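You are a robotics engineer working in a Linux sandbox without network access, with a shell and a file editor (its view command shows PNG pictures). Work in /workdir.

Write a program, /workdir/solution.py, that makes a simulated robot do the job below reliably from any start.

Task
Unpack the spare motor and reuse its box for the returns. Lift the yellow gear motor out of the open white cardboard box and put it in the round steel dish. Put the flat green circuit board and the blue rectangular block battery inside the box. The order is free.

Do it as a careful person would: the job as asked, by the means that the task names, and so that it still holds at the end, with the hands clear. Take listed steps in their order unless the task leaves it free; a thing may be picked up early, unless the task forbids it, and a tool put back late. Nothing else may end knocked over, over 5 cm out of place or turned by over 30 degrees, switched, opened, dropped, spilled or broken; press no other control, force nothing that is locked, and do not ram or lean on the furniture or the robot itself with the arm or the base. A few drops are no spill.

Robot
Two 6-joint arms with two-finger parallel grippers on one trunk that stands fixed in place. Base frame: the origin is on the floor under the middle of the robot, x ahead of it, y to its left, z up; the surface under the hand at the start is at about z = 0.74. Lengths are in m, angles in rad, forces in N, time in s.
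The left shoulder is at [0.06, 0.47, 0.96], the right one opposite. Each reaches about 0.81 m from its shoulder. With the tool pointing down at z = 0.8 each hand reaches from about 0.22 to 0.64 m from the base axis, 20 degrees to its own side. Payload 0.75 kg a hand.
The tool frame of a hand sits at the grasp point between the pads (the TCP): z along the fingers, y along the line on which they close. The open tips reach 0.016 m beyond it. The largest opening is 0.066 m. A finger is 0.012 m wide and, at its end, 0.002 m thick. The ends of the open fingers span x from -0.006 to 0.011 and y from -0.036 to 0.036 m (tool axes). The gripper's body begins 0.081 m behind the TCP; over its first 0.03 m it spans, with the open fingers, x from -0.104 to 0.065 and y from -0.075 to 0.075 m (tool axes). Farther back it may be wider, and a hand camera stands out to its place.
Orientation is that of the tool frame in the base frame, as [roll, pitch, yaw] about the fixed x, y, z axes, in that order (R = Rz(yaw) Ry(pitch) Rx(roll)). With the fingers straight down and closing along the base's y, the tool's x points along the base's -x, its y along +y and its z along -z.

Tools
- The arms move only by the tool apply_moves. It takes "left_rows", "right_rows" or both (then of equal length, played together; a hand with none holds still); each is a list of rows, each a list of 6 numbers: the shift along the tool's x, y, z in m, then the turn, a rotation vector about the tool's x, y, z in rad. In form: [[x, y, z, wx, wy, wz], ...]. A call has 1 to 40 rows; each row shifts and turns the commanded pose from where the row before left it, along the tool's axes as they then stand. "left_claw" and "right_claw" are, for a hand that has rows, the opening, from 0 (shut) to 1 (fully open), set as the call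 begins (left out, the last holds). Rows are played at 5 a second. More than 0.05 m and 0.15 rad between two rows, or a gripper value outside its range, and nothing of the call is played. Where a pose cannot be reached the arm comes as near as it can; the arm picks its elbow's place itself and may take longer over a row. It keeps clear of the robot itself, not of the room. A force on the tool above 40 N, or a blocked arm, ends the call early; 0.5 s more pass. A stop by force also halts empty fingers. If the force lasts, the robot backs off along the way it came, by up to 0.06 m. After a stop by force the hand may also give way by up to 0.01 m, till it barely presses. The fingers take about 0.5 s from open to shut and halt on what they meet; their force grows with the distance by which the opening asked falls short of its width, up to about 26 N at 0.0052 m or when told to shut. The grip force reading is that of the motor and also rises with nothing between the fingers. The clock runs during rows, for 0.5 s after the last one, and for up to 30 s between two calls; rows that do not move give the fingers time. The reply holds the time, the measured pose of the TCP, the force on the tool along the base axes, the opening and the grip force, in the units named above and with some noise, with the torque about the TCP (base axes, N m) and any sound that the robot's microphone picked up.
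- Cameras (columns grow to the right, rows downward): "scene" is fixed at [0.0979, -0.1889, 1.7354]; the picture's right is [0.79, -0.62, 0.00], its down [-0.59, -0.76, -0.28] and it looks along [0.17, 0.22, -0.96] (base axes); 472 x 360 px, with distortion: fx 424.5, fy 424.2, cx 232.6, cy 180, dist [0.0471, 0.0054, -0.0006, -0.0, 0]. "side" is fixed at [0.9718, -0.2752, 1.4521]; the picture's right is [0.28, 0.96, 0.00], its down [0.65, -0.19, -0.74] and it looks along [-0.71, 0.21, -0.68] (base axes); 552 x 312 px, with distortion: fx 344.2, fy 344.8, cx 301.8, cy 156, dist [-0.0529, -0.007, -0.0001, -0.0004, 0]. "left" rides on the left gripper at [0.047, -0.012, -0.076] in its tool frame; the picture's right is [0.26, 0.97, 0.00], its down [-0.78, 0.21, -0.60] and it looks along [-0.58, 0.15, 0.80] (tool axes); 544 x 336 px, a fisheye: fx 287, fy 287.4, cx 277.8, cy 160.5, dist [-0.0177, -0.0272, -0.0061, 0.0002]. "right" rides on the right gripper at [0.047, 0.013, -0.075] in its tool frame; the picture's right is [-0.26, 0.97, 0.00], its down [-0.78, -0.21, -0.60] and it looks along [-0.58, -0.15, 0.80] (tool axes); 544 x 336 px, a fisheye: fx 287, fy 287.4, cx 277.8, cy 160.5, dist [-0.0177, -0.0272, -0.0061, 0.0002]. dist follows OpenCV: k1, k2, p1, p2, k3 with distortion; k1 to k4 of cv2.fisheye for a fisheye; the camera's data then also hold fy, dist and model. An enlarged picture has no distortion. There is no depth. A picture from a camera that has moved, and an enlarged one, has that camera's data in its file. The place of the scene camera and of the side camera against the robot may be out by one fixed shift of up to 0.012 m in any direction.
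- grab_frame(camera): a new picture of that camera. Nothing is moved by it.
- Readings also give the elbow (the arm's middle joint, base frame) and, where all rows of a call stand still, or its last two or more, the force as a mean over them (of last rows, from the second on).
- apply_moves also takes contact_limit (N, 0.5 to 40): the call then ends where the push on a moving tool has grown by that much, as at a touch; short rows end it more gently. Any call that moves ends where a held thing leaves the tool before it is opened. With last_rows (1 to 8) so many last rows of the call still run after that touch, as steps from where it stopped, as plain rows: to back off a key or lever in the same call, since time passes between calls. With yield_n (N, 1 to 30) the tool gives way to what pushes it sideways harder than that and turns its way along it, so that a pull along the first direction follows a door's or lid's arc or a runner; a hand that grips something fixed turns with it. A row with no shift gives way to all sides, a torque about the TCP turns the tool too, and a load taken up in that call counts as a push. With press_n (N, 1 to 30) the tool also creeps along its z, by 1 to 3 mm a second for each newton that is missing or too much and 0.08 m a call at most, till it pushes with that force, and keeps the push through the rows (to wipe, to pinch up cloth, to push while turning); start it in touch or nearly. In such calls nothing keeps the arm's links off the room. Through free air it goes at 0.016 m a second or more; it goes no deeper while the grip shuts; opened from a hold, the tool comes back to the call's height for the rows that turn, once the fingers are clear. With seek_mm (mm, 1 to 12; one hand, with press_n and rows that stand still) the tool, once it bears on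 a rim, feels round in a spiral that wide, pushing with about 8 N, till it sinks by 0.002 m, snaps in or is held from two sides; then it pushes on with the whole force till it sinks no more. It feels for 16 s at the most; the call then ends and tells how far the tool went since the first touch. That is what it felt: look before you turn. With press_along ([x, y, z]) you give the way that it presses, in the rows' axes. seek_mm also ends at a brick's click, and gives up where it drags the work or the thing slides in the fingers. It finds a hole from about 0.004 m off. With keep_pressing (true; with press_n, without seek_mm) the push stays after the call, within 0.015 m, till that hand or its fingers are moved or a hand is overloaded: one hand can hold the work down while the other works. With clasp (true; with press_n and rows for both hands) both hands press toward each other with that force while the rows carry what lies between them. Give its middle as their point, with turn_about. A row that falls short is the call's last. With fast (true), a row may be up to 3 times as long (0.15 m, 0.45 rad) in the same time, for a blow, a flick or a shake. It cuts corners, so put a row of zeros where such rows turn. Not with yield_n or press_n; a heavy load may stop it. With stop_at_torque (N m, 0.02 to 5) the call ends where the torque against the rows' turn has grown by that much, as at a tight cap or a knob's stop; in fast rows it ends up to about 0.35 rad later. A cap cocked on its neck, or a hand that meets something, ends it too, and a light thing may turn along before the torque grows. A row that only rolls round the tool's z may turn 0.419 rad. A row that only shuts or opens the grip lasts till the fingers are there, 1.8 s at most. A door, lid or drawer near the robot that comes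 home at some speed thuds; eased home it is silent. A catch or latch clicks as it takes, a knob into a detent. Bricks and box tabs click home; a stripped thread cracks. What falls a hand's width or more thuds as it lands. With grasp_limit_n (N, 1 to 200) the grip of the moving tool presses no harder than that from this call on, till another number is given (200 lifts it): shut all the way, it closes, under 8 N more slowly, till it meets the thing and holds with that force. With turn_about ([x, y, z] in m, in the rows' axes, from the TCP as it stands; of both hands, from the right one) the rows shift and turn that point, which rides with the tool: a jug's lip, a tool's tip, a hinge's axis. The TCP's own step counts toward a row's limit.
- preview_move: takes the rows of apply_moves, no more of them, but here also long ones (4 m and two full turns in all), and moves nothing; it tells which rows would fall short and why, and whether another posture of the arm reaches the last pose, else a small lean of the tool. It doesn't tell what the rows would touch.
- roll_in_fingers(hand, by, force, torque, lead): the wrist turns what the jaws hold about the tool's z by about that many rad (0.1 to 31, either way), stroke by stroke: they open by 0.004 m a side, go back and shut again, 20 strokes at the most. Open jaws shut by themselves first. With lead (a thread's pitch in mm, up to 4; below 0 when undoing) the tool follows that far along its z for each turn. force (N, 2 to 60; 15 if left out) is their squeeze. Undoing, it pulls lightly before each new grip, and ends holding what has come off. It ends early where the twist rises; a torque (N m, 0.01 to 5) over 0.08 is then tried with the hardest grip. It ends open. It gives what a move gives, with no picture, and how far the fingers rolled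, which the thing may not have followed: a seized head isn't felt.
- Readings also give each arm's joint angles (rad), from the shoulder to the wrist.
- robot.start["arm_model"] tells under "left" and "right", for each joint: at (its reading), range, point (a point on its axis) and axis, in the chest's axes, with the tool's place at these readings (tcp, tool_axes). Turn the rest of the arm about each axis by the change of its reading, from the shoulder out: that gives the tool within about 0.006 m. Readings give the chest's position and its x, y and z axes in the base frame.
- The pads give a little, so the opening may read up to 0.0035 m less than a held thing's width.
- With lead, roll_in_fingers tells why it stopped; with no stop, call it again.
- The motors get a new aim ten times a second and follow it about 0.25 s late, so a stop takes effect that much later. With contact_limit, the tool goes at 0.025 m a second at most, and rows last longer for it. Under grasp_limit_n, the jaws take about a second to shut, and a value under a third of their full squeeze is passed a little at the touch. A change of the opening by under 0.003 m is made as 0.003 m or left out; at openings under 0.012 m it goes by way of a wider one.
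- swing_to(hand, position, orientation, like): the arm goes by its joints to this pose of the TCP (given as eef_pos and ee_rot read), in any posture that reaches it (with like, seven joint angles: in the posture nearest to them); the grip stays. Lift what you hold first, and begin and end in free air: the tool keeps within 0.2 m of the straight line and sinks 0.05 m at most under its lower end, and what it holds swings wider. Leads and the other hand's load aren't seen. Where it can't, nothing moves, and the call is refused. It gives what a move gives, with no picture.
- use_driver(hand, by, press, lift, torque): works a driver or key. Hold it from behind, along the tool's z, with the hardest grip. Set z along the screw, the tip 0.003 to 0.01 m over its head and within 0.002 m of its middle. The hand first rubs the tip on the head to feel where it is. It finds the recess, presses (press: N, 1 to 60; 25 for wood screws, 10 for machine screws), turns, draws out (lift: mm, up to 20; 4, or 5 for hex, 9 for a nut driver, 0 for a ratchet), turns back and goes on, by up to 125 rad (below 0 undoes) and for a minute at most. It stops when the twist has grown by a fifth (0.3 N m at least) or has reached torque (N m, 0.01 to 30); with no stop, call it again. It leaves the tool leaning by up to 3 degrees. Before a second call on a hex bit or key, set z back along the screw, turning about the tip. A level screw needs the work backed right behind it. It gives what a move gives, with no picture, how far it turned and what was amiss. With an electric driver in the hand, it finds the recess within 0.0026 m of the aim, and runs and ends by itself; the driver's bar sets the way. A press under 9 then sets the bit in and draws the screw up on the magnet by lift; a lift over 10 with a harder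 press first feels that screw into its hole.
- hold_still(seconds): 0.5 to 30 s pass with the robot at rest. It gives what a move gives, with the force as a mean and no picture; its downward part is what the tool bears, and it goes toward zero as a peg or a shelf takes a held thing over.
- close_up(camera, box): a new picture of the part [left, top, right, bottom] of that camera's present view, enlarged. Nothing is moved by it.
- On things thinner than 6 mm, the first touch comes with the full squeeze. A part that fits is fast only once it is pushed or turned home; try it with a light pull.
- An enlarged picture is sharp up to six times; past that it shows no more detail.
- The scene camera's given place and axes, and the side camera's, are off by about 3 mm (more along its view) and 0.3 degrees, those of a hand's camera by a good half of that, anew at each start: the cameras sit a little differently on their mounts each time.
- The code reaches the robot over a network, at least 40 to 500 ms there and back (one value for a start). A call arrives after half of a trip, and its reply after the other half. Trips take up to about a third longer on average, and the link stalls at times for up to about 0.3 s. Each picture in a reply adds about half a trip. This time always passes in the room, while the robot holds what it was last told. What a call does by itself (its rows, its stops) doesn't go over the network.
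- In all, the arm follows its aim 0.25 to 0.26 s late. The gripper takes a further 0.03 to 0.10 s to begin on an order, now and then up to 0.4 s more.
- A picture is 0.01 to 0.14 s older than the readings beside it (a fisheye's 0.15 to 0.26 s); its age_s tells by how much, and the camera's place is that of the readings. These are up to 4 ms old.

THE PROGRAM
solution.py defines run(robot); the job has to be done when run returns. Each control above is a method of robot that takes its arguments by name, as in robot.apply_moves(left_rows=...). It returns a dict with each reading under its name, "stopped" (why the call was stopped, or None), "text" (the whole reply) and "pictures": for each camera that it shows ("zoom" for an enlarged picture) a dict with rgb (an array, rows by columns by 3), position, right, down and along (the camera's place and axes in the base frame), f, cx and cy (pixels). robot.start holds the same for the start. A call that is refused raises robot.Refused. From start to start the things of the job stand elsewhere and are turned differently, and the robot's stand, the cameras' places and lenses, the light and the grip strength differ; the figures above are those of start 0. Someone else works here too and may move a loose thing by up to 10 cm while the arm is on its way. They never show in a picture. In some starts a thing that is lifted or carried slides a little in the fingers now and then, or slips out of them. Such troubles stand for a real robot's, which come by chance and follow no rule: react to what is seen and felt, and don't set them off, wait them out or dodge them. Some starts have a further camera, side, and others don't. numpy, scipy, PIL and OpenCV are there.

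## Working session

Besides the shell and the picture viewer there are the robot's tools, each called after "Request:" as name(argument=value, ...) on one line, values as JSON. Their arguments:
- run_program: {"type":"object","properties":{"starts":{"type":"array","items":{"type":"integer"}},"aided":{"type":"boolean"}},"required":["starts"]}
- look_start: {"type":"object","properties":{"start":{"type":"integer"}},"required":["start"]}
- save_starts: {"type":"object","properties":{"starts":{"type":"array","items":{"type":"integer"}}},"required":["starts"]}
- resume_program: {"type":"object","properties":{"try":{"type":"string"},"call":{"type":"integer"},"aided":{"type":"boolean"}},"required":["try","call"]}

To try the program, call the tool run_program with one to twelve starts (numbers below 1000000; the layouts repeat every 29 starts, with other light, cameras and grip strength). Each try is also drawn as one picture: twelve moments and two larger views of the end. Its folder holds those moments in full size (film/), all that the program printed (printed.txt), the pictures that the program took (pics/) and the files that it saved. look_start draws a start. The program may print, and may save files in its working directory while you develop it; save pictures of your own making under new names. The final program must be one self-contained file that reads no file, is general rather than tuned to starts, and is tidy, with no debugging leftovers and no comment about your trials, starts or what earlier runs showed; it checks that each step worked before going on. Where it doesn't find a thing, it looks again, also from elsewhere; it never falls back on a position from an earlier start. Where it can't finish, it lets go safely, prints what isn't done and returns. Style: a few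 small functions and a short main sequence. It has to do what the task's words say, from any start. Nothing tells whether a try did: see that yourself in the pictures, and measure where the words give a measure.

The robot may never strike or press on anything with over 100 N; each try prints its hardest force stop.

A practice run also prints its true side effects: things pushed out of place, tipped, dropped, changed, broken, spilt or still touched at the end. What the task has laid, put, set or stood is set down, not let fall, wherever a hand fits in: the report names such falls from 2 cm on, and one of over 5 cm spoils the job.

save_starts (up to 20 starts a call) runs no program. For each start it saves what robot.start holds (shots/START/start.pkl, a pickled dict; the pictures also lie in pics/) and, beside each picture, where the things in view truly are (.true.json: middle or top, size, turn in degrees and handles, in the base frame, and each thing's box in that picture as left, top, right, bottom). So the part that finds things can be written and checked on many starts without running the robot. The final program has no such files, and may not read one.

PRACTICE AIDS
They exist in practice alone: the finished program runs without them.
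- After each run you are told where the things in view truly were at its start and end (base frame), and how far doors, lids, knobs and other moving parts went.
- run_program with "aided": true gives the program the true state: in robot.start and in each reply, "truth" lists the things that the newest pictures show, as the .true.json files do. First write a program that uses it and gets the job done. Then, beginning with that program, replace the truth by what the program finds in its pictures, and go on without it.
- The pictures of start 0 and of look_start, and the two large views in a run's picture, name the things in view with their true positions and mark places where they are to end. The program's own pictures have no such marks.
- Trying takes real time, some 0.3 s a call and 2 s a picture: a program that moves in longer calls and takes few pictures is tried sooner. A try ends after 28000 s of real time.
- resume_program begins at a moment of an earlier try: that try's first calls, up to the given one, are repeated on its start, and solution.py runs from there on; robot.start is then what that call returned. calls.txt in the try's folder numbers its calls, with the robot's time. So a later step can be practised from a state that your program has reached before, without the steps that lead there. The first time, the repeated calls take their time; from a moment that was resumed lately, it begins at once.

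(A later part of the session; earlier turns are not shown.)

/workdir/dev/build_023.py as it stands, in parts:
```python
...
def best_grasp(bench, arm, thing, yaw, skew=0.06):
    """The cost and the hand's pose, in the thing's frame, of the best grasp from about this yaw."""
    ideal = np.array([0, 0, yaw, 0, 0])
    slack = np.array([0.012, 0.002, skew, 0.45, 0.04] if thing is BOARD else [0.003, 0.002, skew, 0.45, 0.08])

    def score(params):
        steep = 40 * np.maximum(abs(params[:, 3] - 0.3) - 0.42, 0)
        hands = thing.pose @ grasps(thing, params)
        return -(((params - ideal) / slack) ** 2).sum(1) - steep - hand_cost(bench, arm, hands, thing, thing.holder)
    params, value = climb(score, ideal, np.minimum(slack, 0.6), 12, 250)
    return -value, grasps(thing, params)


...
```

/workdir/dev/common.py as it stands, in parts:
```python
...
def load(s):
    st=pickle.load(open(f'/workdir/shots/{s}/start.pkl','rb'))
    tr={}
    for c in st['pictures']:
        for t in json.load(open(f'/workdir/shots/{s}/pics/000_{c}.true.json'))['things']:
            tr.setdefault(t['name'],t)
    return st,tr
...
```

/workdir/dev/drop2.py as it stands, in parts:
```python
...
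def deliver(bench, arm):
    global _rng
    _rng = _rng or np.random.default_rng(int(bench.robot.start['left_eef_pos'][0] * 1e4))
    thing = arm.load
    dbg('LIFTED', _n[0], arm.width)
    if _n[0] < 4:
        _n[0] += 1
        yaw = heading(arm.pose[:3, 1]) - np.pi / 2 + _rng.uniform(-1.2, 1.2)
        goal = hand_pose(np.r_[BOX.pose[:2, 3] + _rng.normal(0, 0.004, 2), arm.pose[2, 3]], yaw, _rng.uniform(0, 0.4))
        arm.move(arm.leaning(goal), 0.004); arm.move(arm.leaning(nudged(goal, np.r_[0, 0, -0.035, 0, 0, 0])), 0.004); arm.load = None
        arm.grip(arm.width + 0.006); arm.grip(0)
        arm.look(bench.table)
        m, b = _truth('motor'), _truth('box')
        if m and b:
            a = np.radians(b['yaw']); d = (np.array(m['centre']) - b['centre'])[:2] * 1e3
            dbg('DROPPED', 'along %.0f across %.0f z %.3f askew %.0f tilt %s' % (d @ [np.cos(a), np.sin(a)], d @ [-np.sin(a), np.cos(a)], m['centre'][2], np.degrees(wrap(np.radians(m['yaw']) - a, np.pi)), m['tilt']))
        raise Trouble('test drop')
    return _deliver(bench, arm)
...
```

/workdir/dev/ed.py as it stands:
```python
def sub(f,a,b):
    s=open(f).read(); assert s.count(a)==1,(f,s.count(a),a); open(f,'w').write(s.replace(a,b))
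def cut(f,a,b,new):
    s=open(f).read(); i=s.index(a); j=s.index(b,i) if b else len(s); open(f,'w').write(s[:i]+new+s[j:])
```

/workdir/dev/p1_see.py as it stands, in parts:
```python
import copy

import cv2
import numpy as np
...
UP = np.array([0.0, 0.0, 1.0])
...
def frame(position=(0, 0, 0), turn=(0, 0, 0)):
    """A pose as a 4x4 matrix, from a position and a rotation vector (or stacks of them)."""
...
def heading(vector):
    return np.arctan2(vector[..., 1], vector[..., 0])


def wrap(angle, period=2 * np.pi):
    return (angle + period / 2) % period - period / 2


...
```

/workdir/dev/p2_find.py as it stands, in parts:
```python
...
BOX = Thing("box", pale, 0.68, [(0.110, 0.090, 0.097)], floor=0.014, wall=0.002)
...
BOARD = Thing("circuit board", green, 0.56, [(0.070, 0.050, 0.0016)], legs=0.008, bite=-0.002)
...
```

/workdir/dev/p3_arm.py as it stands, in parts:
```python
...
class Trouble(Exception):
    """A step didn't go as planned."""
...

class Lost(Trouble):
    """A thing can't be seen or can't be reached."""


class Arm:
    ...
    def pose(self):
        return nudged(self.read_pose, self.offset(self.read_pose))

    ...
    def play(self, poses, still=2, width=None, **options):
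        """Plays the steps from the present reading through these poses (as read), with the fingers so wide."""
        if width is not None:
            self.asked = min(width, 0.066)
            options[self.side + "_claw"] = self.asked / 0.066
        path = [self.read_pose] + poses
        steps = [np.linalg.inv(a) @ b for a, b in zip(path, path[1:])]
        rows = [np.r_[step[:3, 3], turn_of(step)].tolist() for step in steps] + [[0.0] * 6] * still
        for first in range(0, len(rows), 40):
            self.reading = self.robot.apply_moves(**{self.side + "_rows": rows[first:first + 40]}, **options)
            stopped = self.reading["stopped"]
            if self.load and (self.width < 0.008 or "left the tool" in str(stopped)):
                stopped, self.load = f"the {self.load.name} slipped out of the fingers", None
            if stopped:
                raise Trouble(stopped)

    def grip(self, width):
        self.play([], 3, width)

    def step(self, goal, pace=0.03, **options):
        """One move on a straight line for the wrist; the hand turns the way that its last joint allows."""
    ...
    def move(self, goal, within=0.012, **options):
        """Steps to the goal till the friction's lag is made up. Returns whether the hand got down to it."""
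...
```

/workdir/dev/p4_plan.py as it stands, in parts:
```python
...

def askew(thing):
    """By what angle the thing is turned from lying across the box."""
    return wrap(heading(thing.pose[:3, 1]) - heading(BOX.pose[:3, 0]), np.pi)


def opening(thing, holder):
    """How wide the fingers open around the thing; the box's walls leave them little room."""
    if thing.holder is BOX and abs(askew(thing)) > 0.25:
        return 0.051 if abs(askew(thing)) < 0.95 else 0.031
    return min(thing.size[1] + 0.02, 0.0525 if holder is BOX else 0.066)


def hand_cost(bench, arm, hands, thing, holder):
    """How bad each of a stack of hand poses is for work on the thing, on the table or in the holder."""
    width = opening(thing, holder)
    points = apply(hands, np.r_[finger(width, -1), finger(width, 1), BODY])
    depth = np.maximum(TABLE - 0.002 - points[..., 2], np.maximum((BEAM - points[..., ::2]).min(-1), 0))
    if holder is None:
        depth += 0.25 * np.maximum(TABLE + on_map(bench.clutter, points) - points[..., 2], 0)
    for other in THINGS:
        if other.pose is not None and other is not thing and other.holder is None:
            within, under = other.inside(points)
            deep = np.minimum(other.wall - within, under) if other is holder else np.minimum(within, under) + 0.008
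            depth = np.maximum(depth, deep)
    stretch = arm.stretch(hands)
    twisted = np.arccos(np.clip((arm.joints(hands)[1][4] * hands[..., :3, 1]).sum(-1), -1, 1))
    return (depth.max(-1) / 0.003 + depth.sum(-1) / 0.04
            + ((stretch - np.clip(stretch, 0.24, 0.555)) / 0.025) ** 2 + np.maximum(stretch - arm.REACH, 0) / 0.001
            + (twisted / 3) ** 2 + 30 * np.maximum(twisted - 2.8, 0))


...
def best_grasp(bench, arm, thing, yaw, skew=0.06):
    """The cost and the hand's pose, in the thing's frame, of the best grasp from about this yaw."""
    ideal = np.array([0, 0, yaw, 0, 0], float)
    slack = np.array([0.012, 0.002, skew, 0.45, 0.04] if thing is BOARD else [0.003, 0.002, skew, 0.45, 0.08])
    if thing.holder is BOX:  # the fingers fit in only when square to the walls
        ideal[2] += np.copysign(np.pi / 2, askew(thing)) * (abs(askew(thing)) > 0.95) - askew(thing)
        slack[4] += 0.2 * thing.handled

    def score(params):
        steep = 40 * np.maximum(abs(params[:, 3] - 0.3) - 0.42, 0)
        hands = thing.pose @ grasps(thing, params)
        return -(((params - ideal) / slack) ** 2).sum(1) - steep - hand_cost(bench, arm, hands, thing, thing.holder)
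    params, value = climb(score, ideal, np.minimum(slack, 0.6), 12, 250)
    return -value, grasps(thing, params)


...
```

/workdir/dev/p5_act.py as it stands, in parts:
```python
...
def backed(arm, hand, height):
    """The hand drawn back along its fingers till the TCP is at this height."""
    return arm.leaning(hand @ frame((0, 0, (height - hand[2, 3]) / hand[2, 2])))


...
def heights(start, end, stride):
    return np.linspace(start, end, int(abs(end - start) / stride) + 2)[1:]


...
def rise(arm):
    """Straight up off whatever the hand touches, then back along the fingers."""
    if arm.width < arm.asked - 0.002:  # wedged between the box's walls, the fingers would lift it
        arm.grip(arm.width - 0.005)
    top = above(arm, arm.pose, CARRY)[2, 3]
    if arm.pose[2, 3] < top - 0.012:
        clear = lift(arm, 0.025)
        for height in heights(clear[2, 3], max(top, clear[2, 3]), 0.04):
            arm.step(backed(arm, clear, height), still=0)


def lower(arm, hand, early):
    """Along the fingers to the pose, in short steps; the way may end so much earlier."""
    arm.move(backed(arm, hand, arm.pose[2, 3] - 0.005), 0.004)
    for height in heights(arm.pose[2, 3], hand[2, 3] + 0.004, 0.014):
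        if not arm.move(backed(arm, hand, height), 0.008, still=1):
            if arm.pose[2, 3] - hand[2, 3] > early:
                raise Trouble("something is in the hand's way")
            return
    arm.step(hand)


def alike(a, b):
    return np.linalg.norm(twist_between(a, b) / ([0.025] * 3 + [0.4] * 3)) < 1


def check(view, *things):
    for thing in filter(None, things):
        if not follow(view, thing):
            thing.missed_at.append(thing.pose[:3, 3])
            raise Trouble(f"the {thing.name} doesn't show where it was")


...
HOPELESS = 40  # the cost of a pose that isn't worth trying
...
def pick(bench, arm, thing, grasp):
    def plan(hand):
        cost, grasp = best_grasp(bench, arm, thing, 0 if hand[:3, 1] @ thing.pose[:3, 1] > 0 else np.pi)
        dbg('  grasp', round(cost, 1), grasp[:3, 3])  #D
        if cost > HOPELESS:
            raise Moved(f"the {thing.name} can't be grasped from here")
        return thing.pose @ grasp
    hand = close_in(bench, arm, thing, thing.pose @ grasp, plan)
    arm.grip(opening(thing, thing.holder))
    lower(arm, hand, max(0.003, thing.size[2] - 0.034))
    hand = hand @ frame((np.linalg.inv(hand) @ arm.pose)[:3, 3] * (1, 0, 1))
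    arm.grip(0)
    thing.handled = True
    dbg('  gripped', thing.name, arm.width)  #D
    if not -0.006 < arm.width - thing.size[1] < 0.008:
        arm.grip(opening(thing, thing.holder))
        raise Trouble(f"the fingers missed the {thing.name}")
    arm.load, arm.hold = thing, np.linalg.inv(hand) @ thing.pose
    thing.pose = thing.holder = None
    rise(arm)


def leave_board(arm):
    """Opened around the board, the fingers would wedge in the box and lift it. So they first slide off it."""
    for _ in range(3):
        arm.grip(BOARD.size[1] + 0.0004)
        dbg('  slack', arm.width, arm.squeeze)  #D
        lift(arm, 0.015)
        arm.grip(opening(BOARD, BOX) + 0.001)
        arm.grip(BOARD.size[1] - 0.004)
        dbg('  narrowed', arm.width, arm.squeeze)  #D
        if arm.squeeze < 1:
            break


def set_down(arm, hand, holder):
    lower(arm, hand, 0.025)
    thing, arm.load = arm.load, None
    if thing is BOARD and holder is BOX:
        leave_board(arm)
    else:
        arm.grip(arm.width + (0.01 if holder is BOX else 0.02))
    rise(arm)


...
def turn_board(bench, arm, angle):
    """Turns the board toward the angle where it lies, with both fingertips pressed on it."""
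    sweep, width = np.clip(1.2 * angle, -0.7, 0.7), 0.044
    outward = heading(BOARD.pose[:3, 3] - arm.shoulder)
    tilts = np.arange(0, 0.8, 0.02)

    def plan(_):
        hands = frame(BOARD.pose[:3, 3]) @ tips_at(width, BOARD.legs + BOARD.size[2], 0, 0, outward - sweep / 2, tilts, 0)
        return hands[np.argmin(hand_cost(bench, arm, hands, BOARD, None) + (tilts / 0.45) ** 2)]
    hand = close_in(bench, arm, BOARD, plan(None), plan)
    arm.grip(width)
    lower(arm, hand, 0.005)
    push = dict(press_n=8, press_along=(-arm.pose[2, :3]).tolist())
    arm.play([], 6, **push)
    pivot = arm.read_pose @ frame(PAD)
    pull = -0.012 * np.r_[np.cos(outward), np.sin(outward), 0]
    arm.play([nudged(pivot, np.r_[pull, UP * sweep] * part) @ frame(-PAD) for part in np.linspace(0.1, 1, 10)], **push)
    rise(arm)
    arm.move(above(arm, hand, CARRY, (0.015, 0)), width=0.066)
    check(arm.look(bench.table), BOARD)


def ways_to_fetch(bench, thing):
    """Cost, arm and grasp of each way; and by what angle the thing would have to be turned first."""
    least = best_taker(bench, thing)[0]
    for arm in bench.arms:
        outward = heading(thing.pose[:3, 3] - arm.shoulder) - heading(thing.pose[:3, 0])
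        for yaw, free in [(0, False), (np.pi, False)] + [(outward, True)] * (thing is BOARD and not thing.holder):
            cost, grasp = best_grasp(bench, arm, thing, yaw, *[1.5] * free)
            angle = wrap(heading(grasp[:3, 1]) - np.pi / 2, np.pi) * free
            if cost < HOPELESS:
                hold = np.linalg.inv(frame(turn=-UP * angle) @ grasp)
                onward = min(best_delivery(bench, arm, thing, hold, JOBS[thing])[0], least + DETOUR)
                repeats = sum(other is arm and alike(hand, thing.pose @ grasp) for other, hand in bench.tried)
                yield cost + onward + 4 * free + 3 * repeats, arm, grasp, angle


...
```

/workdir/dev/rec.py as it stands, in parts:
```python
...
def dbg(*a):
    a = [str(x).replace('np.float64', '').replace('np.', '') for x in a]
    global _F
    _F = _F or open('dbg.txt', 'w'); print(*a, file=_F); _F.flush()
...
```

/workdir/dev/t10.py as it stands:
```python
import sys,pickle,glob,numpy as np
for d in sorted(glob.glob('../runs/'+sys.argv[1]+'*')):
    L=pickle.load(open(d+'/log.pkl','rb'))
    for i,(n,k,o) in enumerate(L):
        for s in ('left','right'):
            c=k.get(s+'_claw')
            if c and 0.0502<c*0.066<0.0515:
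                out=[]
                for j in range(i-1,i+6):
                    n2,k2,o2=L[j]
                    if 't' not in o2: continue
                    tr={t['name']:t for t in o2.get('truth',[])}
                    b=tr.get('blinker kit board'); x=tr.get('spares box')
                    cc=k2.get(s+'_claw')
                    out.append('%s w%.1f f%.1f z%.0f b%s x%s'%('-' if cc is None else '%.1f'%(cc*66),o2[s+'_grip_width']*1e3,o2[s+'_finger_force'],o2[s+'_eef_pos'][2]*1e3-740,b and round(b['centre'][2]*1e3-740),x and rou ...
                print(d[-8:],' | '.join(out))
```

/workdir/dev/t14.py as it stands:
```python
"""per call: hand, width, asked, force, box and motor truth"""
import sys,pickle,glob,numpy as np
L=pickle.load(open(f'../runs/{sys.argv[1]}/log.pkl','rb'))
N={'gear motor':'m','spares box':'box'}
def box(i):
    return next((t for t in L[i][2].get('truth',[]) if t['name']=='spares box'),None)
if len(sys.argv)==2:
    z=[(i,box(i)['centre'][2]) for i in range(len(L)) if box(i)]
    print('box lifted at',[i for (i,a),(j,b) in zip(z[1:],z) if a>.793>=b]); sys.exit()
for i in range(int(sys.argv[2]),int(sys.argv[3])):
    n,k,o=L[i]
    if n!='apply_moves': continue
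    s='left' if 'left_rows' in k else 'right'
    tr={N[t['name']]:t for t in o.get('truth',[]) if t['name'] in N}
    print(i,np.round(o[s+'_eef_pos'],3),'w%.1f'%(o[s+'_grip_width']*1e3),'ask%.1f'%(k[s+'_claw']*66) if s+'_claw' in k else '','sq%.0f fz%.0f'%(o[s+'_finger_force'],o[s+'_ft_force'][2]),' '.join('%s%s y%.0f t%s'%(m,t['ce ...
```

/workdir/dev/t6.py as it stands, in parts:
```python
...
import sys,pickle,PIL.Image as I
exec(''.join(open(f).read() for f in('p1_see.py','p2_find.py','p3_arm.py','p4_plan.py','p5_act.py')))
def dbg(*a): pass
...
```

```bash
cd /workdir/dev; cat > e1.py <<'EOF'
from ed import *
sub('p1_see.py',"import copy\n","import copy\nfrom contextlib import suppress\n")
sub('p3_arm.py',"""class Lost(Trouble):""",'''class Blocked(Trouble):
    """The hand has met something."""


class Lost(Trouble):''')
sub('p3_arm.py',"""            stopped = self.reading["stopped"]
            if self.load and (self.width < 0.008 or "left the tool" in str(stopped)):
                stopped, self.load = f"the {self.load.name} slipped out of the fingers", None
            if stopped:
                raise Trouble(stopped)
""","""            if self.load and (self.width < 0.008 or "left the tool" in str(self.reading["stopped"])):
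                lost, self.load = self.load, None
                raise Trouble(f"the {lost.name} slipped out of the fingers")
            if self.reading["stopped"]:
                raise Blocked(self.reading["stopped"])
""")
sub('p3_arm.py',"self.asked = min(width, 0.066)","self.asked = float(np.clip(width, 0, 0.066))")
cut('p4_plan.py','def askew(','def hand_cost','''def opening(thing, holder, hand):
    """How wide the fingers open around the thing; the box's walls leave them little room."""
    wish = thing.size[1] + (0.028 if thing.handled and thing.holder is BOX else 0.02)
    if holder is not BOX:
        return min(wish, 0.066)
    return min(wish, 0.0525 if abs(hand[:3, 1] @ BOX.pose[:3, 0]) > 0.7 else 0.03)


def grasp_yaws(thing):
    """The yaws from which the thing can be grasped; into the box the fingers fit only square to the walls."""
    if thing.holder is not BOX:
        return [0, np.pi]
    yaws = heading(BOX.pose[:3, 0]) - heading(thing.pose[:3, 0]) + np.arange(4) * np.pi / 2
    return [wrap(yaw) for yaw in yaws if abs(np.sin(yaw)) < 0.9]


''')
sub('p4_plan.py',"    width = opening(thing, holder)\n","    width = opening(thing, holder, hands[0])\n")
sub('p4_plan.py','''    ideal = np.array([0, 0, yaw, 0, 0], float)
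''','''    ideal = np.array([0, 0, yaw, 0, 0])
''')
sub('p4_plan.py','''    if thing.holder is BOX:  # the fingers fit in only when square to the walls
        ideal[2] += np.copysign(np.pi / 2, askew(thing)) * (abs(askew(thing)) > 0.95) - askew(thing)
        slack[4] += 0.2 * thing.handled
''','''    slack[4] += 0.12 * (thing.holder is BOX and thing.handled)
''')
sub('p5_act.py','''    if arm.width < arm.asked - 0.002:  # wedged between the box's walls, the fingers would lift it
        arm.grip(arm.width - 0.005)
''','''    if arm.width < arm.asked - 0.0009:  # wedged between the box's walls, the fingers would lift it
        arm.grip(arm.width - 0.004)
''')
cut('p5_act.py','def lower(','def alike','''def lower(arm, hand):
    """Along the fingers to the pose, in short steps; a touch may end the way a little earlier."""
    arm.move(backed(arm, hand, arm.pose[2, 3] - 0.005), 0.004)
    way = heights(arm.pose[2, 3], hand[2, 3] + 0.004, 0.014)
    with suppress(Blocked):
        if all(arm.move(backed(arm, hand, height), 0.008, still=1) for height in way):
            arm.step(hand, contact_limit=8)
    if arm.pose[2, 3] - hand[2, 3] > (0.025 if arm.load else 0.012):
        raise Blocked("something is in the hand's way")


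''')
sub('p5_act.py','''            raise Trouble("something is in the hand's way")
        check(''','''            raise Blocked("something is in the hand's way")
        check(''')
sub('p5_act.py','''        cost, grasp = best_grasp(bench, arm, thing, 0 if hand[:3, 1] @ thing.pose[:3, 1] > 0 else np.pi)
''','''        yaw = heading(hand[:3, 1]) - heading(thing.pose[:3, 1])
        cost, grasp = best_grasp(bench, arm, thing, min(grasp_yaws(thing), key=lambda other: abs(wrap(other - yaw))))
''')
sub('p5_act.py','''    arm.grip(opening(thing, thing.holder))
    lower(arm, hand, max(0.003, thing.size[2] - 0.034))
''','''    width = opening(thing, thing.holder, hand)
    arm.grip(width)
    lower(arm, hand)
''')
sub('p5_act.py','''    arm.grip(0)
    thing.handled = True
''','''    thing.handled = True
    arm.grip(0)
''')
sub('p5_act.py','''        arm.grip(opening(thing, thing.holder))
''','''        arm.grip(width)
''')
sub('p5_act.py',"arm.grip(opening(BOARD, BOX) + 0.001)","arm.grip(opening(BOARD, BOX, arm.pose) + 0.001)")
sub('p5_act.py',"lower(arm, hand, 0.025)","lower(arm, hand)")
sub('p5_act.py',"lower(arm, hand, 0.005)","lower(arm, hand)")
sub('p5_act.py','''        for yaw, free in [(0, False), (np.pi, False)] + [(outward, True)] * (thing is BOARD and not thing.holder):
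''','''        for yaw, free in [(yaw, False) for yaw in grasp_yaws(thing)] + [(outward, True)] * (thing is BOARD and not thing.holder):
''')
sub('p5_act.py','''            angle = wrap(heading(grasp[:3, 1]) - np.pi / 2, np.pi) * free
            if cost < HOPELESS:
                hold = np.linalg.inv(frame(turn=-UP * angle) @ grasp)
''','''            angle = wrap(heading(grasp[:3, 1]) - np.pi / 2, np.pi)
            if cost < HOPELESS:
                hold = np.linalg.inv(frame(turn=-UP * angle * free) @ grasp)
''')
sub('p5_act.py',"yield cost + onward + 4 * free + 3 * repeats, arm, grasp, angle","yield cost + onward + (4 if free else 4 * angle ** 2) + 3 * repeats, arm, grasp, angle * free")
EOF
python3 e1.py; grep -n "opening(" p*.py t6.py t10.py | grep -v "p2_0\|p2_old"
```

```text
p4_plan.py:33:def opening(thing, holder, hand):
p4_plan.py:51:    width = opening(thing, holder, hands[0])
p5_act.py:94:    width = opening(thing, thing.holder, hand)
p5_act.py:115:        arm.grip(opening(BOARD, BOX, arm.pose) + 0.001)
```

```bash
cd /workdir/dev; cat >> drop2.py <<'EOF'
print = lambda *a: None
EOF
sed -i 's/_n\[0\] < 4/_n[0] < 3/' drop2.py
cat > mk2.sh <<'EOF'
#!/bin/sh
cd /workdir/dev; cat p1_see.py p2_find.py p3_arm.py p4_plan.py p5_act.py rec.py drop2.py > ../solution.py; python3 -m py_compile ../solution.py; rm -rf ../__pycache__
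EOF
cat > dr.sh <<'EOF'
#!/bin/sh
cd /workdir/runs; for d in $1*; do echo "== $d $(cd ../dev; python3 t14.py $d)"; grep "DROPPED\|TROUBLE\|gripped\|LIFTED" $d/dbg.txt | grep -v "test drop" | cut -c1-75 | sed 's/TROUBLE/T/; s/stopped in row .* hand): the force.*/FORCE/; s/something is in the hand.s way/blocked/; s/the motor lies otherwise than it did/moved/; s/the motor slipped out of the fingers/slip/; s/the fingers missed the motor/miss/; s/  gripped motor/g/; s/LIFTED \(.\).*/UP\1/' | tr '\n' ';' | sed 's/DROPPED/\n  DROP/g'; echo; done
EOF
chmod +x mk2.sh dr.sh; ./mk2.sh
```

```text
(no output)
```

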